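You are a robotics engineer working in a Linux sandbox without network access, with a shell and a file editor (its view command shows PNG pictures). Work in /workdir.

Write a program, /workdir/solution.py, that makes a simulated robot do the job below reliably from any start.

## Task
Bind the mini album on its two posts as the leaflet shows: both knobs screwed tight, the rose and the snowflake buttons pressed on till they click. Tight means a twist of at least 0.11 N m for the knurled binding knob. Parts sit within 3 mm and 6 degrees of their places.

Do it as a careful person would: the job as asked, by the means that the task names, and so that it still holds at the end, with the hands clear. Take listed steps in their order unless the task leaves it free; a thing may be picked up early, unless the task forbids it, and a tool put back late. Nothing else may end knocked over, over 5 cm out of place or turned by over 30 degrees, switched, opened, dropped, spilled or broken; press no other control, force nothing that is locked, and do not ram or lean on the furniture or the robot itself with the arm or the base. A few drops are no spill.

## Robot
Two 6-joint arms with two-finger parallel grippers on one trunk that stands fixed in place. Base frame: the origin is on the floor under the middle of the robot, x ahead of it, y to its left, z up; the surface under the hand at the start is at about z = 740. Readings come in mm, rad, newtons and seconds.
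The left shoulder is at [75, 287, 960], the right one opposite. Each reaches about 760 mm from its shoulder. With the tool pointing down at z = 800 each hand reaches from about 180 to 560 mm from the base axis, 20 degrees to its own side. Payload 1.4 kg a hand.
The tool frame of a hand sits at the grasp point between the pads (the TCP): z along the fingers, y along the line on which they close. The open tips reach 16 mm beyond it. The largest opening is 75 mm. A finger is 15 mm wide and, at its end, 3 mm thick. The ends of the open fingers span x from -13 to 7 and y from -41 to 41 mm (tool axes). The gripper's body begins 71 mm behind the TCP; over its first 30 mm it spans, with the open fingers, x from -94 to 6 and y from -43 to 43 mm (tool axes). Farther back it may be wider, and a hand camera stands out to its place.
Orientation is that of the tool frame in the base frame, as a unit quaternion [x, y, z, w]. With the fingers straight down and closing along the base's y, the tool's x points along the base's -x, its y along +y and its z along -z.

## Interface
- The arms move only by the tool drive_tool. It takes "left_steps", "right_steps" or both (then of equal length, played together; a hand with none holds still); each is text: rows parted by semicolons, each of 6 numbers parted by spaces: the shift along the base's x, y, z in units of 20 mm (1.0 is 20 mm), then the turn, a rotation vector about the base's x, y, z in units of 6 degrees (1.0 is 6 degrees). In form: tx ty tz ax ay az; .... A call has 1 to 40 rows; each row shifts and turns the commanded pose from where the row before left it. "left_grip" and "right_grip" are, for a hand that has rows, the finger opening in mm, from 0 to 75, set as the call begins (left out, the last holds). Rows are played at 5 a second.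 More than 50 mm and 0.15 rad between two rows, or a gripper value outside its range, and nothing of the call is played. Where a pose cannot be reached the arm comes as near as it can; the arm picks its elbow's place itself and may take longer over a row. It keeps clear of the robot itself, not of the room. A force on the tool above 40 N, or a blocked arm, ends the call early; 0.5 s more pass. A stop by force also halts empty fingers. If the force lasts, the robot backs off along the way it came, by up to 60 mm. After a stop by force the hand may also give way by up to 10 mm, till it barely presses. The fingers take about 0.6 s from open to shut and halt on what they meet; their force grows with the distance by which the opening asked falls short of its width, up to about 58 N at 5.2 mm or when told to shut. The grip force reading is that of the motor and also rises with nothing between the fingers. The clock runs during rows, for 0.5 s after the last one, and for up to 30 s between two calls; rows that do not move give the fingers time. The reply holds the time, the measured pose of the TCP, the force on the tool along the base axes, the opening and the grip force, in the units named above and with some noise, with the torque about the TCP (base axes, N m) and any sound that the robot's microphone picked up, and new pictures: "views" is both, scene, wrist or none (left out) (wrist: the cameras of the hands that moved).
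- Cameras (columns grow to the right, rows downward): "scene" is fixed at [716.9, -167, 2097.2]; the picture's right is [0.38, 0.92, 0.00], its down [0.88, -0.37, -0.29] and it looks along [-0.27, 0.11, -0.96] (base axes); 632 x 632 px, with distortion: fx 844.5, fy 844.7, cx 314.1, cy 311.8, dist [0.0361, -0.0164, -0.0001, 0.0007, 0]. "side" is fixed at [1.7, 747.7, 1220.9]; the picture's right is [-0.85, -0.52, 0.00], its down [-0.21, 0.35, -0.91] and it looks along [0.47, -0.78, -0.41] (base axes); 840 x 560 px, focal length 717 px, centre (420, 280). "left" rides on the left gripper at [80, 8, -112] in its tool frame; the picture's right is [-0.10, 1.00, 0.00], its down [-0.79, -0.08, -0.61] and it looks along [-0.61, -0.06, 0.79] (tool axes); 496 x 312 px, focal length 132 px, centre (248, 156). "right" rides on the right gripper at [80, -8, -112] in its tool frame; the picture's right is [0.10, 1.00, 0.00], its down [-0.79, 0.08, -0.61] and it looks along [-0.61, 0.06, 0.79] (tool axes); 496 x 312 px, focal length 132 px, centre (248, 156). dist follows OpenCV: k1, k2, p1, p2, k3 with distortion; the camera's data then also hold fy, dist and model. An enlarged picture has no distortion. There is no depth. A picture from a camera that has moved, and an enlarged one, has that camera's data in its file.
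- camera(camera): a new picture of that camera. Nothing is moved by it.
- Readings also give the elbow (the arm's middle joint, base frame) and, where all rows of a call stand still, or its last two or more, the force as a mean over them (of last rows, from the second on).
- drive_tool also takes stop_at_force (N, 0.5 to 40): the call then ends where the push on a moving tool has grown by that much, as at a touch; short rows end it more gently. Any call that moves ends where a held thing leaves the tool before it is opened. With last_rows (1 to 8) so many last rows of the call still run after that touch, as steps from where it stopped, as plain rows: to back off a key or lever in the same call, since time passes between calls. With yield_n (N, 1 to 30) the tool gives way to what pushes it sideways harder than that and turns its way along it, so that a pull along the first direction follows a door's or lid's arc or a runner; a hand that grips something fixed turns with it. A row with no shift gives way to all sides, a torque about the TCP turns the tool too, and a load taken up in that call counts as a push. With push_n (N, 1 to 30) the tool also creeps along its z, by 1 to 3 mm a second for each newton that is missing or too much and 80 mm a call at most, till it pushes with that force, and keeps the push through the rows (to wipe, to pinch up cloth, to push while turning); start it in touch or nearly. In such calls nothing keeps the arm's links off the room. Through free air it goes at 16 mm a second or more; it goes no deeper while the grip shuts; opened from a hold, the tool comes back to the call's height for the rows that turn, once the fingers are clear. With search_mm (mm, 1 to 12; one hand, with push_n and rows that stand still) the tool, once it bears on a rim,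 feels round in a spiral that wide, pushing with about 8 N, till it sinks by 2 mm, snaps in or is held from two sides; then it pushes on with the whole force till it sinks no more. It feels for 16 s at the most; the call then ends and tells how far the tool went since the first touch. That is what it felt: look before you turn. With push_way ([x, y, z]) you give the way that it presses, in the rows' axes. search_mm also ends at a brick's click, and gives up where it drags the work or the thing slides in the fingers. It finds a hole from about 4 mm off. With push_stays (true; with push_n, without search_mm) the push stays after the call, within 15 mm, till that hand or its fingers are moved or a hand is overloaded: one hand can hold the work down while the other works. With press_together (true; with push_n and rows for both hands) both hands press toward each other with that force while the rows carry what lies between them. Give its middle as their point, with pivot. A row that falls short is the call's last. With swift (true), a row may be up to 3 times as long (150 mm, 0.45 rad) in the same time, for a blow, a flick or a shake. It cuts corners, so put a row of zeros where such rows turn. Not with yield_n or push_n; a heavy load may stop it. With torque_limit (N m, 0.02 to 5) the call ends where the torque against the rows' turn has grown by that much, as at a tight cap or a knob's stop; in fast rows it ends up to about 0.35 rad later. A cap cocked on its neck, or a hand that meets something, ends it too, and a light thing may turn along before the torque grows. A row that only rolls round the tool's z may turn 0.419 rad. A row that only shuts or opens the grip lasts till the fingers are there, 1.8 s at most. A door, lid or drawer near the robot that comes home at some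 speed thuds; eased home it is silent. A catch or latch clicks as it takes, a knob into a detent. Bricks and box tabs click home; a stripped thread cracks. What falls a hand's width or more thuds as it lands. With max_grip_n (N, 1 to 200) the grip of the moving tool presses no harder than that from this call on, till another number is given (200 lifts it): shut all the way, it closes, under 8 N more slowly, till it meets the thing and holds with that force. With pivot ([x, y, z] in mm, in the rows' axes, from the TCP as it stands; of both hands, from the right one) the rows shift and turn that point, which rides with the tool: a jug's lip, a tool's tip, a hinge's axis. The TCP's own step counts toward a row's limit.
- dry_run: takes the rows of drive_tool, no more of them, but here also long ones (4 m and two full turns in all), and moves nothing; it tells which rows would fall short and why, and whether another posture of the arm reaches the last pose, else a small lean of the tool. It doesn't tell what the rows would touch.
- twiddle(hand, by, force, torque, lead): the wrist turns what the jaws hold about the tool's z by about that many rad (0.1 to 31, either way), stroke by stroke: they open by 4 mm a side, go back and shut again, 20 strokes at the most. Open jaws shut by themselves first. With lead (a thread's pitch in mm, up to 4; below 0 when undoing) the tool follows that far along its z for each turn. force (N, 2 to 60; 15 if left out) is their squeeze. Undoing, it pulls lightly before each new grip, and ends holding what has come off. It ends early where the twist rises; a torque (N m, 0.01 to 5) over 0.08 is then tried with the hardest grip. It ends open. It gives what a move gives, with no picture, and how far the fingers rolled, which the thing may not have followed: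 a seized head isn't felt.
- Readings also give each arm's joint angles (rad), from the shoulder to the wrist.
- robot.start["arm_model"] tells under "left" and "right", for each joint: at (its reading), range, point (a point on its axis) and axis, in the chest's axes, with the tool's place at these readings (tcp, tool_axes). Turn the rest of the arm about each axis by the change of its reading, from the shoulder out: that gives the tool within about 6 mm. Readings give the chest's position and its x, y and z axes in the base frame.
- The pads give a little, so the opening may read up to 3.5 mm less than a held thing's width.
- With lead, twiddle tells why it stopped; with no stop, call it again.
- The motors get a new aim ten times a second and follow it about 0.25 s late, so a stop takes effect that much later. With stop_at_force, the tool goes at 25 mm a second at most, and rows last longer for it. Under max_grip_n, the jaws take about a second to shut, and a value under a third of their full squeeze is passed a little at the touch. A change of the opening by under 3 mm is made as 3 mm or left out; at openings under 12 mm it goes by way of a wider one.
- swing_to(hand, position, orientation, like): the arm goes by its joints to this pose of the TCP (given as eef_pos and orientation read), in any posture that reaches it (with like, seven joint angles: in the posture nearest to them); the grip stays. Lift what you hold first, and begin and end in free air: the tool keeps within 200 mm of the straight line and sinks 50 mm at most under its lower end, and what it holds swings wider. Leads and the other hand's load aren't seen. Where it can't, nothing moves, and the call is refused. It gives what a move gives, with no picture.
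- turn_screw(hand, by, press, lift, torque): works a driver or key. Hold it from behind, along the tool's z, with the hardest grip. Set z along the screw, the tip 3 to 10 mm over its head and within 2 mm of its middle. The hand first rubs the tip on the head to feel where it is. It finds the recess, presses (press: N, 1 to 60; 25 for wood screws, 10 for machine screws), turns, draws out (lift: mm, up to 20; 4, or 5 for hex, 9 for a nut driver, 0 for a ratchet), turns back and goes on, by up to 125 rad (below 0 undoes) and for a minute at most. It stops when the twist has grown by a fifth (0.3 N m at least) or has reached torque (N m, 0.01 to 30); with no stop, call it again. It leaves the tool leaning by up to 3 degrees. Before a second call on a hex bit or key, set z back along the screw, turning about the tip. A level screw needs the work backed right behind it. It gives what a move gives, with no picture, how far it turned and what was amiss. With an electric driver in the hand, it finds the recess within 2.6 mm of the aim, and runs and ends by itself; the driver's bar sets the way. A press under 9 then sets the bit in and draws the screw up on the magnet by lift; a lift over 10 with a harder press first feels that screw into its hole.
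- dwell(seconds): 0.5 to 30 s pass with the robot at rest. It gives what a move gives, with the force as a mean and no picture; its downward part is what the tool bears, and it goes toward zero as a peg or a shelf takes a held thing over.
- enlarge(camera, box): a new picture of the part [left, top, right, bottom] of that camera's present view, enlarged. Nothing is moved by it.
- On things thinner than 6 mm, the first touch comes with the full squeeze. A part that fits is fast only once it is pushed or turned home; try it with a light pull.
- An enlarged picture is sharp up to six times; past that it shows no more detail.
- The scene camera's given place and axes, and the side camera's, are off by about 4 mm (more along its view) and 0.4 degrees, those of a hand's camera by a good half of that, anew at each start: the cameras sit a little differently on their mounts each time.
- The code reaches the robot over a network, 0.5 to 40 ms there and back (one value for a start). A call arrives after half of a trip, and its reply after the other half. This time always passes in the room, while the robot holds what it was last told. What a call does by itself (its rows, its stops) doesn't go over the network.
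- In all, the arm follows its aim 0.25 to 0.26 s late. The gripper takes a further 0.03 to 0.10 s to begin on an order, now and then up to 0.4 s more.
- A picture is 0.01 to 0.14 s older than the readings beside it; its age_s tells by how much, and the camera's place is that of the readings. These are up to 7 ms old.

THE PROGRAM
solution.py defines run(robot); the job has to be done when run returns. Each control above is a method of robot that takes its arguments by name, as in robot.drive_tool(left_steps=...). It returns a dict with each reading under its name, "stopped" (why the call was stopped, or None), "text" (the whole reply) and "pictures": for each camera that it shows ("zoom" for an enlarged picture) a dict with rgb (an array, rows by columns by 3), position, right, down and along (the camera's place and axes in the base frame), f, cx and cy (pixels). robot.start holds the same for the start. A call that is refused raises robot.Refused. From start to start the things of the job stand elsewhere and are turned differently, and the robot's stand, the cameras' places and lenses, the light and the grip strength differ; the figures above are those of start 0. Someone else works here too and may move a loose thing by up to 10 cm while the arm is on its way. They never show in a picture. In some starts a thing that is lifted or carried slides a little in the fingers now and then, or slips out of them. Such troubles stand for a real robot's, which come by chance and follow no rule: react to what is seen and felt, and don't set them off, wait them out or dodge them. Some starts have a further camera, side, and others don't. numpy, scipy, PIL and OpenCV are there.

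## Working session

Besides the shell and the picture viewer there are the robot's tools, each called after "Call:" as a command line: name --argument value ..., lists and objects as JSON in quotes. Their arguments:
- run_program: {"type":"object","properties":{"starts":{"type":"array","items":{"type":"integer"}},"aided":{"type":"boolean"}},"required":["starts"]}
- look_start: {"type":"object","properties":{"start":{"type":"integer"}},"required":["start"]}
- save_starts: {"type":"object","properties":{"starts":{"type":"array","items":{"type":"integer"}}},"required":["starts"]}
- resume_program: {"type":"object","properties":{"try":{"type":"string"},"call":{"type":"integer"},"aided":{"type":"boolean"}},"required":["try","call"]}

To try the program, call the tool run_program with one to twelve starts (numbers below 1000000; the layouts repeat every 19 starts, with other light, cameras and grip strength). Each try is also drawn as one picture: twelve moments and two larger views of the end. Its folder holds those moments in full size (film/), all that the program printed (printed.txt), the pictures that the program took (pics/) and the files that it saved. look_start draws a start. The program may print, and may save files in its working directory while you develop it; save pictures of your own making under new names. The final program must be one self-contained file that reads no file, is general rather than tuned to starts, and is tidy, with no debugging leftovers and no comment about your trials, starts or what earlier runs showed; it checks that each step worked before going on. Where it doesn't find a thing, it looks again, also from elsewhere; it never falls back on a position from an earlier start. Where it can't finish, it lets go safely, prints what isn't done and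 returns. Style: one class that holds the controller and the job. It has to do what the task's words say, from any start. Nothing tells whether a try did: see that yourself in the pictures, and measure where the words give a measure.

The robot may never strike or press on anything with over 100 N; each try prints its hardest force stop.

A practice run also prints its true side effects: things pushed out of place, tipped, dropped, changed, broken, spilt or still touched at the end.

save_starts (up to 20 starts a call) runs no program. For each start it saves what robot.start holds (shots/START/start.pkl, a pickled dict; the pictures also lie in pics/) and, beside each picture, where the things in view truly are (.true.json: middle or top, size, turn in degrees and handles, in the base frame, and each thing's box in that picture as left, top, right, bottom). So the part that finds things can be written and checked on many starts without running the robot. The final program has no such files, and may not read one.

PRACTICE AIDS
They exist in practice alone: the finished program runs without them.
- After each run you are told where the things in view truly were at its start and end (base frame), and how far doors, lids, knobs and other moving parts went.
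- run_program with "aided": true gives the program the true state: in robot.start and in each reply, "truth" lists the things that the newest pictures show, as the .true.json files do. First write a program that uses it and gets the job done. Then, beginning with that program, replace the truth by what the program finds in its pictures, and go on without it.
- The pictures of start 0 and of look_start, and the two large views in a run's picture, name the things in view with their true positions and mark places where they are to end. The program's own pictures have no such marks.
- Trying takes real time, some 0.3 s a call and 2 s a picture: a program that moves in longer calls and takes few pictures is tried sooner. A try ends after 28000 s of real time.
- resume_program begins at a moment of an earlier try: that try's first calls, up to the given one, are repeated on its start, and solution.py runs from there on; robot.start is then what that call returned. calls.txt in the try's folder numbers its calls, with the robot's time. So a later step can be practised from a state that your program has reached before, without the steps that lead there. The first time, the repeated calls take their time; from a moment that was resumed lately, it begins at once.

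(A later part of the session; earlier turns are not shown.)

View /workdir/tmp/m.png

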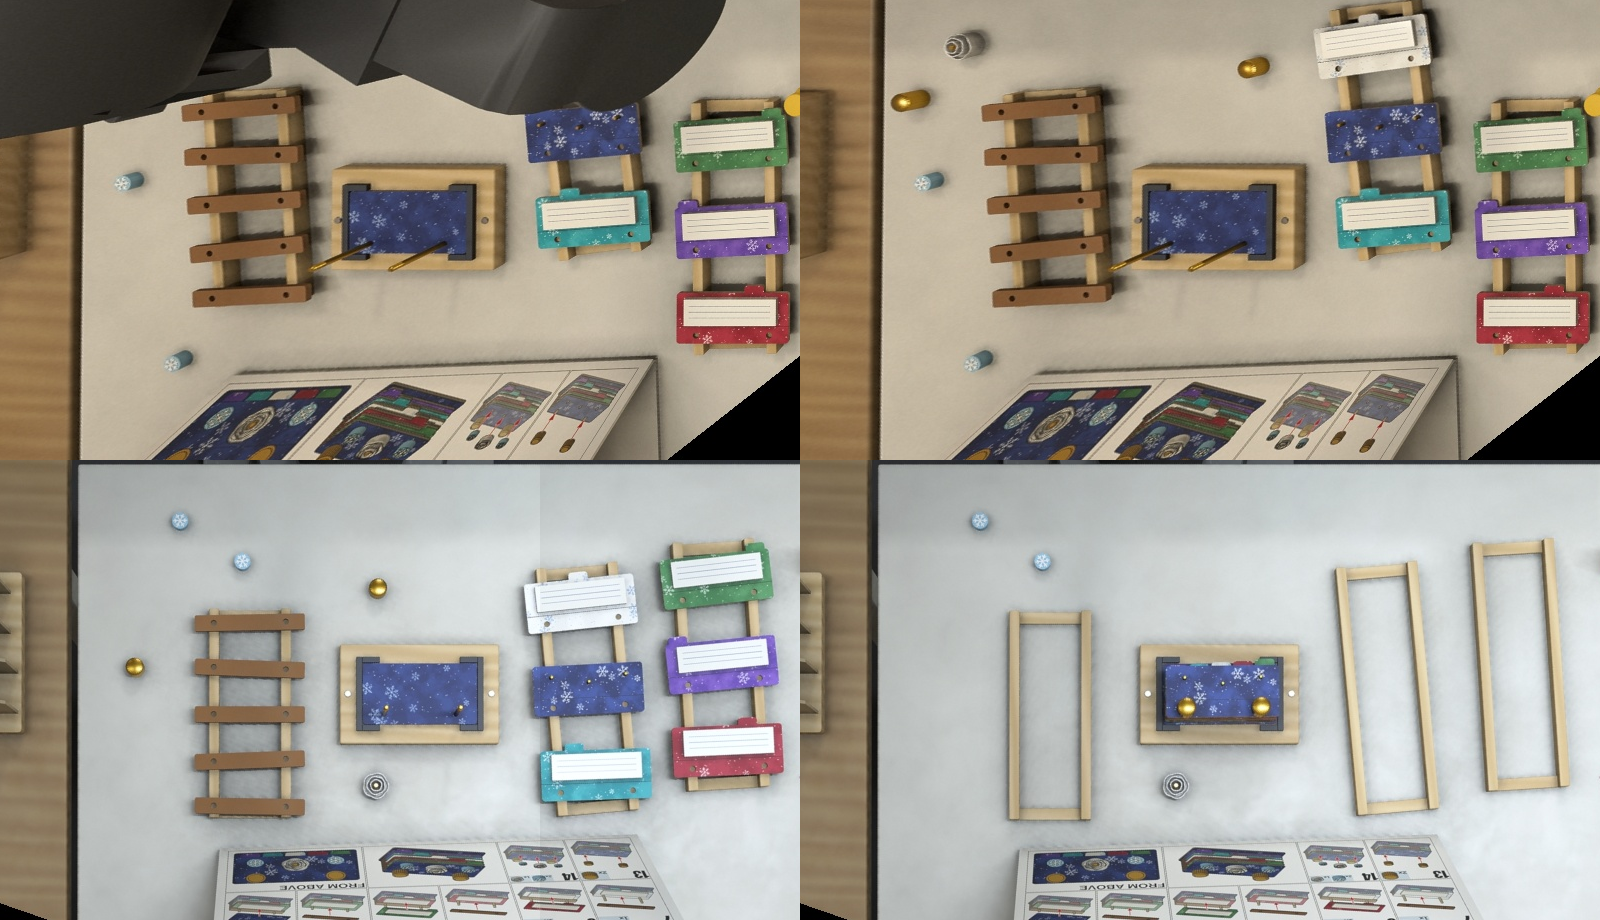

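```bash
cd /workdir && ls && wc -l src/*.py final.py
```

```text
__pycache__
album.py
base.py
build.py
dbg.py
dev.py
devbase.py
final.py
kin.py
mont.py
pics
runs
shots
solution.py
src
start0
tmp
vis.py
    81 src/a_geom.py
   222 src/b_pic.py
   100 src/c_parts.py
    57 src/c_top.py
    88 src/c_ugrips.py
   306 src/d_arm.py
   339 src/e_sheets.py
   280 src/f_round.py
   119 src/g_scene.py
  1558 final.py
  3150 total
```

```bash
cd /workdir && cat src/a_geom.py src/c_parts.py src/c_top.py src/c_ugrips.py
```

```text
"""Binds the post-bound mini album: pages and spacers, cover, knobs, buttons and rose."""
from contextlib import suppress
from itertools import product
from types import SimpleNamespace

import cv2
import numpy as np
from scipy.spatial.transform import Rotation

# ---------------------------------------------------------------- rigid motions (mm, rad)


def rot(v):
    return cv2.Rodrigues(np.array(v, float))[0]


def rotvec(R):
    return Rotation.from_matrix(R).as_rotvec()


def frame(p=(0, 0, 0), R=None):
    T = np.eye(4)
    T[:3, 3] = p
    if R is not None:
        T[:3, :3] = R
    return T


def turn(x=0.0, y=0.0, z=0.0):
    return frame(R=rot([x, y, z]))


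def inv(T):
    return frame(-T[:3, :3].T @ T[:3, 3], T[:3, :3].T)


def put(T, points):
    return np.asarray(points, float) @ T[:3, :3].T + T[:3, 3]


def twist(x):
    return frame(x[:3], rot(x[3:]))


def untwist(T):
    return np.r_[T[:3, 3], rotvec(T[:3, :3])]


def gap(A, B):
    """Shift and turn, in the outer axes, that take pose A to pose B."""
    return np.r_[B[:3, 3] - A[:3, 3], rotvec(B[:3, :3] @ A[:3, :3].T)]


def moved(T, x):
    return frame(T[:3, 3] + x[:3], rot(x[3:]) @ T[:3, :3])


def raised(T, height):
    return frame((0, 0, height)) @ T


def heading(T):
    return np.arctan2(T[1, 0] - T[0, 1], T[0, 0] + T[1, 1])


def lying(x, y, z, yaw=0.0):
    return frame((x, y, z), rot([0, 0, yaw]))


def tilt(T):
    return np.arccos(np.clip(T[2, 2], -1, 1))


def skew(v):
    return np.array([[0, -v[2], v[1]], [v[2], 0, -v[0]], [-v[1], v[0], 0]])


def size(v):
    return float(np.linalg.norm(v))


# ---------------------------------------------------------------- the things of the job
# Each part's frame has its origin under its middle, x towards the bound edge and y along it.

TABLE, RAILS = 740.0, 752.0
SHEETS = ['purple', 'spacer', 'teal', 'spacer', 'white', 'spacer', 'red', 'spacer', 'green', 'spacer', 'cover']
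POSTS = np.array([(20.5, 36, 45), (20.5, -36, 45)])
LEDGE = 36.7  # where the posts' thread ends in a small step
TABS = {'purple': -40, 'teal': -20, 'white': 0, 'red': 20, 'green': 40}
HOLES = {'spacer': 0, 'cover': 17, **dict.fromkeys(TABS, 17)}
COVER = frame((3.5, 0, 33.8))  # the front cover's place in the jig's frame
# The round parts in their order, each with the tip of its post or stud in the front cover's frame.
SEATS = [('knob', (17, 36, 11.2)), ('knob', (17, -36, 11.2)),
         ('rose', (-7, 0, 7)), ('button', (-13, 37, 7)), ('button', (-13, -37, 7))]
ROUND = {'knob': (9, 11.3), 'button': (7.9, 8), 'rose': (12, 12)}
PITCH = .8
TIGHT = (.22, .15)  # N m, to tighten a knob and to check it; it needs .11
# The patch of colour that marks a round part: its radius and height, gold (1) or blue (-1), and its contrast.
PATCHES = {'knob': (9, 5, 1, .7), 'button': (7.5, 3, -1, .15), 'rose': (2.8, 11.5, 1, .3)}
# How a sheet may lie other than thought: higher by so much, and tilted about its x and its y.
SLANTS = [(0, 0, 0), (-12, 0, 0), (7, 0, 0), (-5, .11, 0), (-5, -.11, 0), (-5, 0, .22), (-5, 0, -.22), (3, 0, .14), (3, 0, -.14)]
# How the colour changes from a sheet's face to whatever lies beside it.
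FACES = {'purple': (0, .7, -.7), 'teal': (.8, -.4, -.4), 'white': DARKER, 'red': (-.7, .7, 0), 'green': (.7, -.7, 0),
         'cover': YELLOWER}
# Colours against the table's, as the logarithms of red over green, of blue over green, and of green.
TINTS = {'purple': (.2, .6, -.6), 'teal': (-.7, .1, -.05), 'white': (-.03, .03, .25), 'red': (.75, .15, -.8),
         'green': (-.4, -.28, -.27), 'cover': (-.12, .44, -.66), 'jig': (-.1, .4, -.66), 'spacer': (.26, -.28, -.55),
         'knob': (.17, -.6), 'button': (-.11, .07), 'rose': (.01, -.04)}
AREA = np.array([(170, 790), (-480, 480)])  # where things are looked for, in x and in y


def jig_model(stack=0.0):
    rows = [rectangle(-49.6, 49.6, -79.5, 79.5, -1.2, cut=4, drop=10.1, change=BLUER, weight=.4)]
    for s in (1, -1):
        bracket = s * np.array([(31.5, 40), (37.03, 40), (37.03, 63.53), (-37.03, 63.53), (-37.03, 40), (-31.5, 40)])
        rows += [chain(bracket, 3, cut=.7, drop=3, change=LIGHTER, step=2),
                 edge((30.45 * s, -38 * s, 2.5), (30.45 * s, 38 * s, 2.5), change=YELLOWER),
                 rod(20.5, 36 * s, stack + 6, 37, 2.2, change=BLUER, weight=.4),
                 ring(0, 71.9 * s, -.1, 3.1, change=YELLOWER)]
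    return np.vstack(rows)


def sheet_model(kind):
    if kind == 'spacer':
        return np.vstack([rectangle(-8, 8, -55, 55, 4, cut=2, drop=drop, step=2, weight=.6) for drop in (0, 4)]
                         + [ring(0, y, 4, 2.82, weight=1.5) for y in (36, -36)])
    face = FACES[kind]
    rim = np.vstack([rectangle(-25, 25, -55, 55, 2.5, cut=4, drop=2.5, weight=.5),
                     rectangle(-25, 25, -55, 55, 2.5, cut=4, change=face)])
    holes = [ring(17, y, 2.5, 2.85, change=np.negative(face), weight=1.5) for y in (36, -36)]
    if kind == 'cover':
        return np.vstack([rim, *holes])
    y = TABS[kind]
    rim = rim[(rim[:, 0] > -24) | (np.abs(rim[:, 1] - y) > 11)]
    tab = edge((-32, y + 7, 2.5), (-32, y - 7, 2.5), change=face, step=2)
    pad = rectangle(-21, 5, -44, 44, 6.5, change=ANY if kind == 'white' else DARKER, weight=.6)
    return np.vstack([rim, tab, pad, *holes])


def round_model(kind):
    """The edges of a round part that a camera on its -x side sees."""
    radius, height = ROUND[kind]
    change = BLUER if kind == 'knob' else ANY
    foot = ring(0, 0, 0, radius, 64, change=change)
    rows = [foot[foot[:, 0] < -1]]
    if kind == 'rose':
        tip = ring(0, 0, 13.9, 1.6, 20, change=BLUER)
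        rows += [tip[tip[:, 0] > 0], *(rod(0, 0, z, z + 1, 1.75 + .55 * (13.9 - z), BLUER) for z in (11.5, 12.2, 12.9))]
    elif kind == 'knob':
        dome = ring(0, 0, 12.3, 8.5, 48, change=change, weight=.3)
        rows += [dome[dome[:, 0] > 3], rod(0, 0, .5, height, radius, change, step=1)]
    else:
        rows += [ring(0, 0, height, radius, 48), rod(0, 0, .5, height, radius, step=1)]
    return np.vstack(rows)


def top_model():
    """The front cover on the posts, with its studs."""
    rows = [rectangle(-25, 25, -55, 55, 2.4, cut=4, change=YELLOWER)]
    rows += [rod(x, y, 3.4, 6.3, 1.9, BLUER, 1.5, .7) for _, (x, y, _) in SEATS[2:]]
    rows += [rod(17, y, 4, 9.5, 2.15, BLUER, .7, 1) for y in (36, -36)]
    return np.vstack(rows)


def finger_model(width):
    """Outline of both fingertips in the tool's frame."""
    half, rows = width / 2 + .1, []
    corners = np.array([(-22.5, half, -2), (-6.7, half, 16), (4.4, half, 16), (4.4, half + 2.7, 16), (4.4, half + 6.3, -4)])
    for a, b in zip(corners, corners[1:]):
        cut = (b - a) / size(b - a) / 2
        rows += [edge(a + cut, b - cut, change=LIGHTER, step=1),
                 edge((b - cut) * (1, -1, 1), (a + cut) * (1, -1, 1), change=LIGHTER, step=1)]
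    return np.vstack(rows)


# A finger in two convex pieces, from its inner face outwards.
FINGER = [np.array([(x, y, z) for z, back, front, thick in slices for x in (back, front) for y in (0, thick)])
          for slices in (((16, -6.7, 4.4, 2.7), (-8, -28, 5, 7.5)), ((-8, -28, 5, 7.5), (-72, -85, 7, 32)))]
FINGER_CORNER = np.array([4.4, 0, 16])


# ---------------------------------------------------------------- finding things in the top view


def new_view(rgb, eye):
    """A top view, with its edges and its colours against the table's."""
    table = np.median(rgb[120:380, 200:760][rgb[120:380, 200:760].any(2)], 0)
    tint = np.log((cv2.GaussianBlur(rgb, (0, 0), .7) + 12) / (table + 12)).astype(np.float32)
    tint[..., ::2] -= tint[..., 1:2]
    return SimpleNamespace(rgb=rgb, eye=eye, tint=tint[..., (0, 2, 1)], edges=edge_field(rgb))


def under(view, cell, z):
    """The x and y of what a cell of the top view shows, if that is at the height z."""
    seen = np.r_[AREA[:, 0] + cell, RAILS]
    return (seen + (view.eye - seen) * (z - RAILS) / (view.eye[2] - RAILS))[:2]


def find_flat(view, kind, yaws, count, least):
    """Up to `count` places of the jig or of a kind of sheet, told by outline and colour."""
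    model = jig_model() if kind == 'jig' else sheet_model(kind)
    model = model[model[:, 7] == 0]
    spread = (.07, .07, .13) if kind == 'white' else (.16, .16, .25)
    likeness = np.exp(-(((view.tint - TINTS[kind]) / spread) ** 2).sum(2) / 2).astype(np.float32)
    radius = int(np.linalg.norm(model[:, :2], axis=1).max()) + 9
    field = np.pad(np.dstack([view.edges, likeness]), ((radius, radius), (radius, radius), (0, 0)))
    grid, half = np.mgrid[-radius:radius + 1, -radius:radius + 1], {'jig': (30, 57), 'spacer': (8, 55)}.get(kind, (25, 55))
    score, best = np.zeros((2, *likeness.shape), np.float32)
    for yaw in yaws:
        x, y = np.einsum('ji,jmn->imn', rot([0, 0, yaw])[:2, :2], grid)
        beyond = np.maximum(np.abs(x) - half[0], np.abs(y) - half[1])
        face, around = (beyond < -1) & ((x > 7) | (np.abs(y) > 46) | (kind not in TABS)), (beyond > 2) & (beyond < 8)
        template = np.dstack([edge_template(model[:, :3], np.cross(model[:, 3:6], (0, 0, 1)), model[:, 11], yaw, radius),
                              face / face.sum() - around / around.sum()]).astype(np.float32)
        match = cv2.matchTemplate(field, template, cv2.TM_CCORR)
        best[match > score], score = yaw, np.maximum(score, match)
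    return [lying(*under(view, cell, RAILS + 2), RAILS, best[cell])
            for cell in peaks(score, 30, count) if score[cell] > least]


def find_round(view, kind, count, least):
    """Up to `count` places of a kind of round part, told by its patch of colour, its rim and the bare ground around it."""
    radius, height, sign, contrast = PATCHES[kind]
    plain = (np.abs(view.tint) < (.09, .09, .6)).all(2) & (np.linalg.norm(view.edges, axis=2) < .2)
    plain = cv2.morphologyEx(plain.astype(np.uint8), cv2.MORPH_OPEN, np.ones((7, 7), np.uint8))
    _, labels, stats, _ = cv2.connectedComponentsWithStats(plain)
    bare = ((stats[labels, cv2.CC_STAT_AREA] > 4000) & (plain > 0)).astype(np.float32)
    reach = np.hypot(*np.mgrid[-26:27, -26:27]) - ROUND[kind][0]
    around = ((reach > 6) & (reach < 14)).astype(np.float32)
    rims = np.vstack([ring(0, 0, 0, r, 48) for r in ((5, 7, 9, 11) if kind == 'rose' else (ROUND[kind][0],))])
    template = edge_template(rims[:, :3], rims[:, :3], rims[:, 11], 0, 13)
    rim = cv2.matchTemplate(np.pad(view.edges, ((13, 13), (13, 13), (0, 0))), template, cv2.TM_CCORR)
    patch = np.tanh(patchiness(sign * (view.tint[..., 0] - view.tint[..., 1]), radius) / contrast)
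    hue = np.linalg.norm(cv2.GaussianBlur(view.tint, (0, 0), ROUND[kind][0] / 2)[..., :2] - TINTS[kind], axis=2)
    score = (np.maximum(patch, 0) * np.maximum(rim, 0) * np.exp(-(hue / (.12 + contrast / 3)) ** 4)
             * np.minimum(cv2.filter2D(bare, -1, around / around.sum()) * 2.5, 1))
    return [frame((*under(view, cell, TABLE + max(height, 6)), TABLE))
            for cell in peaks(score, 18, count) if score[cell] > least]


# ---------------------------------------------------------------- the arms

JOINTS = [0, 1, 3, 4, 5, 6]
FRICTION = np.array([6, 14, 11, 11, 8, 8]) / 1000
STIFFNESS = np.array([80, 80, 80, 10, 10, 10]) * 1000  # N mm a radian
PLAY = np.array([2.7, 1.4, 1.1, .4, 1.2, .3]) / 1000
# Doubt about what the readings hide: the stand, joint zeros, sag, play, the tool's seat, and a local rest.
DOUBT = np.r_[[15] * 3, [.008] * 3, [.05] * 6, [.02] * 6, [.001] * 6, [1.5] * 3, [.004] * 3, .5, .5, .6, [.0015] * 3]
# Shifts of the aim, one for each try at a hole, against errors that looking doesn't show.
TRIALS = [(0, 0), (0, 0), (0, 1), (0, -1), (0, 0), (1, 0), (-1, 0), (0, 2), (0, -2), (1, 1), (-1, -1), (1, -1), (-1, 1)] * 2
ROUND_TRIALS = [(0, 0), (0, 0), (-1, 0), (1, 0), (-1, -1), (-1, 1), (-2, 0), (0, 0), (0, -1), (0, 1), (2, 0), (-3, 0)]
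FINGERS_DOWN = np.diag([-1., 1, -1, 1])
CLEAR = 840.0  # the height at which the fingertips travel; they sag on the way
# Places out of the scene camera's way for the left hand, as x, y, z and heading; the right one's are mirrored.
ASIDE = [(150, 490, 980, .9), (230, 250, 1020, 0), (40, 500, 1000, 1.3)]
CALIBRATION_VIEWS = [(-20, 30, 75, 20, 0), (-45, 40, 70, 0, 15), (0, 30, 62, 30, -15), (-10, 0, 70, 10, -5),
                     (-10, 0, 110, 25, 20)]


def grip_pose(side, alpha, beta=0.0, at=(0, 0, -4)):
    """The tool in a part's frame, closing along x and leant by alpha to its camera's side and by beta backwards.

    The fingers' lowest corners are as deep as `at`, and their faces are centred on it.
    """
    lean = turn(y=-beta) @ turn(x=-alpha * side) @ turn(z=-side * np.pi / 2) @ FINGERS_DOWN
    return frame(np.add(at, (0, side * (7.5 - 8.6 * alpha), 0))) @ lean @ frame(-FINGER_CORNER)


def round_grip(side, alpha):
    """The tool in the frame of a round part, with the fingertips level with its foot and the camera on its -x side."""
    return turn(z=side * np.pi / 2) @ grip_pose(side, alpha, at=(0, 0, 0))


def sheet_grip(part, side, alpha, beta, stack):
    """A grip across a sheet, or None if what lies under it, or the stack, is in the way.

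    Leant far back, the hand takes a page between its near edge and its pad, with the far finger on the page.
    `release` is the height of the holes at which the near finger comes down on what lies below.
    """
    spacer, sine = part.kind == 'spacer', np.sin(beta)
    by_pad = beta > .15 and part.kind in TABS
    near = -8 if spacer else -32 if part.kind == 'white' else -25
    far, top = (8, 4) if spacer else (5, 6.5) if by_pad else (25, 2.5)
    width = (far - near) * np.cos(beta) + top * sine
    room = top + part.pose[2, 3] - part.floor - (width + 5) * sine
    overlap = min(room, 4 if by_pad else top + (4 if beta < .06 and part.kind in TABS else 1.5))
    drop = overlap - top + width * sine
    release = stack + max(drop + (4 if spacer else -4 if stack > 3 else 0), 1.5)
    if overlap < min(3, top) - .5 or release > POSTS[0, 2] - 5:
        return None
    at = (far + overlap * np.tan(beta) - width / 2 * np.cos(beta), {'teal': 4, 'red': -4}.get(part.kind, 0),
          top - overlap - width / 2 * sine)
    return SimpleNamespace(pose=grip_pose(side, alpha, beta, at), width=width, release=release, by_pad=by_pad,
                           press=2.5 if by_pad or overlap == room else 0,
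                           approach=frame(np.array([-np.tan(beta), 0, 1]) * (drop + 7 * sine + 14)))


def new_part(kind, pose, floor=TABLE):
    if kind in ROUND:
        radius, height = ROUND[kind]
        solids = [np.vstack([ring(0, 0, z, radius + .5)[:, :3] for z in (0, height + 2)])]
    elif kind == 'spacer':
        solids = [block(-8, 8, -55, 55, 0, 4)]
    else:
        solids = [block(-25, 25, -55, 55, 0, 2.5), block(-21, 5, -44, 44, 0, 6.5)]
        if kind in TABS:
            solids.append(block(-32, -25, TABS[kind] - 9.5, TABS[kind] + 9.5, 0, 2.5))
    return SimpleNamespace(kind=kind, pose=pose, floor=floor, solids=solids)


class Stuck(Exception):
    """The job can't go on."""


class Blocked(Stuck):
    """An arm hasn't got to where it was sent."""

    def __init__(self, arm):
        super().__init__(f'the {arm.name} arm is blocked')
        self.arm = arm


class Lost(Exception):
    """A part isn't where it was thought to be."""
```

```bash
cd /workdir && cat src/b_pic.py
```

```text
# ---------------------------------------------------------------- pictures


def camera_pose(pic):
    axes = np.column_stack([pic['right'], pic['down'], pic['along']])
    return frame(pic['position'], Rotation.from_matrix(axes).as_matrix())


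def pixels(pic, points):
    """Where points given in the camera's frame lie in the picture's array."""
    depth = np.maximum(points[..., 2], 1e-3)
    x, y = points[..., 0] / depth, points[..., 1] / depth
    if pic.get('dist') is not None:
        k1, k2, p1, p2, k3 = pic['dist']
        r = np.minimum(x * x + y * y, 1.5)
        g = 1 + k1 * r + k2 * r * r + k3 * r ** 3
        x, y = x * g + 2 * p1 * x * y + p2 * (r + 2 * x * x), y * g + p1 * (r + 2 * y * y) + 2 * p2 * x * y
    return np.stack([pic['cx'] - .5 + pic['f'] * x, pic['cy'] - .5 + pic.get('fy', pic['f']) * y], -1)


def sample(image, uv):
    uv = uv.astype(np.float32)
    return cv2.remap(image, uv[..., 0], uv[..., 1], cv2.INTER_LINEAR, borderMode=cv2.BORDER_REPLICATE)


def in_picture(pic, uv, border=0):
    rows, cols = pic['rgb'].shape[:2]
    return ((uv > border) & (uv < np.array([cols, rows]) - 1 - border)).all(-1)


def shade(pic, solids, grow=2):
    """Mask of what convex solids (corner points in the camera's frame) hide."""
    mask = np.zeros(pic['rgb'].shape[:2], np.uint8)
    for corners in solids:
        front, back = corners[corners[:, 2] > 15][:, None], corners[corners[:, 2] <= 15]
        cuts = front + (back - front) * (front[..., 2:] - 15) / (front[..., 2:] - back[:, 2:])
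        if len(front):
            uv = np.rint(pixels(pic, np.vstack([front[:, 0], *cuts]))).astype(np.int32)
            cv2.fillConvexPoly(mask, cv2.convexHull(uv), 255)
    return cv2.dilate(mask, np.ones((2 * grow + 1,) * 2, np.uint8))


def block(x0, x1, y0, y1, z0, z1):
    return np.array([(x, y, z) for x in (x0, x1) for y in (y0, y1) for z in (z0, z1)], float)


def distance(points, T, box):
    """How far points are outside a box (its corners, in the frame T); below zero inside."""
    local = put(inv(T), points)
    beyond = np.maximum(box.min(0) - local, local - box.max(0))
    return np.linalg.norm(np.maximum(beyond, 0), axis=1) + np.minimum(beyond.max(1), 0)


def warmth(rgb):
    """High for gold, low for blue, whatever the brightness."""
    return np.log((rgb[..., 0] + np.float32(12)) / (rgb[..., 2] + np.float32(12)))


def patchiness(image, radius):
    """By how much a disc of this radius stands out from most of the ring around it."""
    inner = cv2.GaussianBlur(image, (0, 0), radius / 2.5)
    soft = cv2.GaussianBlur(image, (0, 0), radius / 5)
    around = [cv2.warpAffine(soft, np.array([[1, 0, x], [0, 1, y]]), image.shape[::-1], borderMode=cv2.BORDER_REPLICATE)
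              for x, y in ring(0, 0, 0, 1.7 * radius, 12)[:, :2]]
    return inner - np.sort(around, axis=0)[9]


# ---------------------------------------------------------------- edge models
# A model has one row for each point on an edge: its place (3), its tangent (3; the outside is to the right),
# how far the outline drops where the side faces the camera, a signed radius for the flank of an upright
# rod, the change of colour outwards (3; zeros stand for any change) and a weight.

ANY, LIGHTER, DARKER = (0, 0, 0), (.33, .33, .33), (-.33, -.33, -.33)
BLUER, YELLOWER = (-.7, 0, .7), (.7, 0, -.7)


def edge(a, b, drop=0, change=ANY, weight=1, step=2.5):
    a, b = np.array(a, float), np.array(b, float)
    count = max(2, int(size(b - a) / step))
    places = a + np.outer((np.arange(count) + .5) / count, b - a)
    return np.array([[*p, *(b - a) / size(b - a), drop, 0, *change, weight] for p in places])


def chain(corners, z, cut=1, **how):
    """Edges along a counter-clockwise line of corners, leaving out `cut` at each corner."""
    corners = np.array([(x, y, z) for x, y in corners], float)
    cuts = [cut * (b - a) / size(b - a) for a, b in zip(corners, corners[1:])]
    return np.vstack([edge(a + c, b - c, **how) for a, b, c in zip(corners, corners[1:], cuts)])


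def rectangle(x0, x1, y0, y1, z, **how):
    return chain([(x0, y0), (x1, y0), (x1, y1), (x0, y1), (x0, y0)], z, **how)


def ring(x, y, z, radius, count=16, drop=0, change=ANY, weight=1):
    angles = np.arange(count) * 2 * np.pi / count
    return np.array([[x + radius * c, y + radius * s, z, -s, c, 0, drop, 0, *change, weight]
                     for c, s in zip(np.cos(angles), np.sin(angles))])


def rod(x, y, z0, z1, radius, change=ANY, weight=1, step=2):
    return np.array([[x, y, z, 0, 0, 1, 0, side * radius, *change, weight]
                     for z in np.arange(z0, z1, step) for side in (1, -1)]).reshape(-1, 12)


def contour(model, eye):
    """Places, outward normals and tangents of a model's edges as seen from `eye`."""
    places, tangents, flank = model[:, :3].copy(), model[:, 3:6], model[:, 7] != 0
    sight = eye - places
    normals = np.where(flank[:, None], np.cross(tangents, sight) * model[:, 7:8], np.cross(tangents, (0, 0, 1)))
    normals /= np.linalg.norm(normals, axis=1)[:, None]
    places[:, 2] -= model[:, 6] * ((sight * normals).sum(1) > 0)
    return places + normals * np.abs(model[:, 7:8]), normals, tangents


def outline(pic, model, T):
    places, normals, tangents = contour(model, inv(T)[:3, 3])
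    uv = pixels(pic, put(T, places))
    t = pixels(pic, put(T, places + .1 * tangents)) - uv
    t /= np.linalg.norm(t, axis=1)[:, None] + 1e-12
    n = np.c_[t[:, 1], -t[:, 0]]
    n *= np.sign(((pixels(pic, put(T, places + .1 * normals)) - uv) * n).sum(1))[:, None]
    return places, uv, n, t


def edges_near(image, model, uv, n, t, reach):
    """Offsets and strengths of the picture's edges along each model point's normal."""
    s = np.arange(-reach - 2, reach + 2.01, .5)
    line = uv[:, None] + s[None, :, None] * n[:, None]
    profile = sum(sample(image, line + k * t[:, None]) for k in (-1, 0, 1)) / 3
    slope = (profile[:, 4:] - profile[:, :-4]) / 2
    change = model[:, 8:11]
    m = np.where(change.any(1)[:, None], np.einsum('nsc,nc->ns', slope, change), np.linalg.norm(slope, axis=2) / 1.7)
    before, here, after = m[:, :-2], m[:, 1:-1], m[:, 2:]
    peak = (here >= before) & (here > after) & (here > 2)
    offsets = s[3:-3] + .25 * (before - after) / np.minimum(before - 2 * here + after, -1e-6)
    return offsets, np.where(peak, here, 0)


def fit_edges(pic, model, T, prior=None, reaches=(8, 5, 3, 2, 2), hidden=None, mean=None, slack=1):
    """Refines the pose T (in the camera's frame) of an edge model; `prior` is the information on `mean`."""
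    image = cv2.GaussianBlur(pic['rgb'].astype(np.float32), (0, 0), .6)
    prior = np.diag([1e-3] * 3 + [10] * 3) if prior is None else prior
    mean, each = T if mean is None else mean, np.arange(len(model))
    for reach in reaches:
        places, uv, n, t = outline(pic, model, T)
        offsets, strength = edges_near(image, model, uv, n, t, reach)
        visible = in_picture(pic, uv, 3)
        if hidden is not None:
            visible &= sample(hidden, uv[:, None])[:, 0] == 0
        J = np.stack([((pixels(pic, put(T @ twist(e * h), places)) - uv) * n).sum(1) / h
                      for e, h in zip(np.eye(6), [.01] * 3 + [1e-4] * 3)], 1)
        scale, x, x0 = max(.45, reach / 4), np.zeros(6), untwist(inv(T) @ mean)
        for _ in range(6):
            d = offsets - (J @ x)[:, None]
            best = np.argmax(np.sqrt(strength) / (1 + (d / (2 * scale)) ** 2), 1)
            r, m = d[each, best], strength[each, best]
            w = visible * model[:, 11] * m / (m + 6) / (1 + (r / scale) ** 2) ** 2 / (2 * scale) ** 2
            info = (J.T * w) @ J
            x = x + np.linalg.solve(info + prior, (J.T * w) @ r + prior @ (x0 - x))
        T = T @ twist(x)
    good = visible & (m > 0) & (np.abs(r) < slack)
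    return SimpleNamespace(T=T, info=info, share=good.sum() / max(visible.sum(), 1), score=float(w.sum()),
                           uv=uv, n=n, r=r, J=J, visible=visible, good=good)


def best_fit(pic, model, T, shifts, **how):
    """The best of several fits that start from T shifted in its own axes."""
    return max((fit_edges(pic, model, T @ frame(shift), **how) for shift in shifts),
               key=lambda fit: fit.score * fit.share)


def rectify(pic, T, half, step):
    """Picture places of a square grid in the plane z = 0 of T (in the camera's frame)."""
    x, y = np.meshgrid(*[np.arange(-half, half + 1e-6, step)] * 2, indexing='ij')
    return pixels(pic, put(T, np.stack([x, y, 0 * x], -1)))


def edge_field(image, visible=1):
    """The direction of a picture's edges, as vectors at twice their angle that are about one long on a clear edge."""
    image = cv2.GaussianBlur(image, (0, 0), .8)
    gx, gy = cv2.Sobel(image, -1, 0, 1) / 8, cv2.Sobel(image, -1, 1, 0) / 8
    field = np.dstack([(gx * gx - gy * gy).sum(2), 2 * (gx * gy).sum(2)])
    field *= (visible / ((gx * gx + gy * gy).sum(2) + 60))[..., None]
    return cv2.GaussianBlur(field, (0, 0), .8)


def edge_template(places, normals, weights, yaw, radius):
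    """What edge_field shows of a turned model, given in cells."""
    cells = np.rint((places @ rot([0, 0, yaw]).T)[:, :2] + radius).astype(int)
    angle = 2 * (np.arctan2(normals[:, 1], normals[:, 0]) + yaw)
    template = np.zeros((2 * radius + 1,) * 2 + (2,), np.float32)
    np.add.at(template, tuple(cells.T), np.c_[np.cos(angle), np.sin(angle)] * weights[:, None] / weights.sum())
    return template


def search_edges(pic, model, T, z, span, yaws, step=1.0, hidden=None):
    """Best match of a model shifted by up to `span` and turned by `yaws` in its own level plane."""
    model, eye = model[model[:, 7] == 0], inv(T)[:3, 3]
    places, normals, _ = contour(model, eye)
    places = (eye + (places - eye) * ((z - eye[2]) / (places[:, 2] - eye[2]))[:, None]) / step
    radius, span = int(np.linalg.norm(places[:, :2], axis=1).max()) + 3, int(np.ceil(span / step))
    uv = rectify(pic, T @ frame((0, 0, z)), (radius + span) * step, step)
    visible = in_picture(pic, uv)
    if hidden is not None:
        visible &= sample(hidden, uv) == 0
    field, best = edge_field(sample(pic['rgb'].astype(np.float32), uv), visible), (-9, T)
    for yaw in yaws:
        score = cv2.matchTemplate(field, edge_template(places, normals, model[:, 11], yaw, radius), cv2.TM_CCORR)
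        i, j = np.unravel_index(score.argmax(), score.shape)
        if score[i, j] > best[0]:
            best = (score[i, j], T @ lying((i - span) * step, (j - span) * step, 0, yaw))
    return best


def peaks(score, apart, count):
    """The cells of the highest scores that lie at least so far apart."""
    score, cells = score.astype(np.float32), []
    for _ in range(count):
        cells.append(np.unravel_index(score.argmax(), score.shape))
        cv2.circle(score, tuple(map(int, cells[-1][::-1])), apart, -9, -1)
    return cells
```

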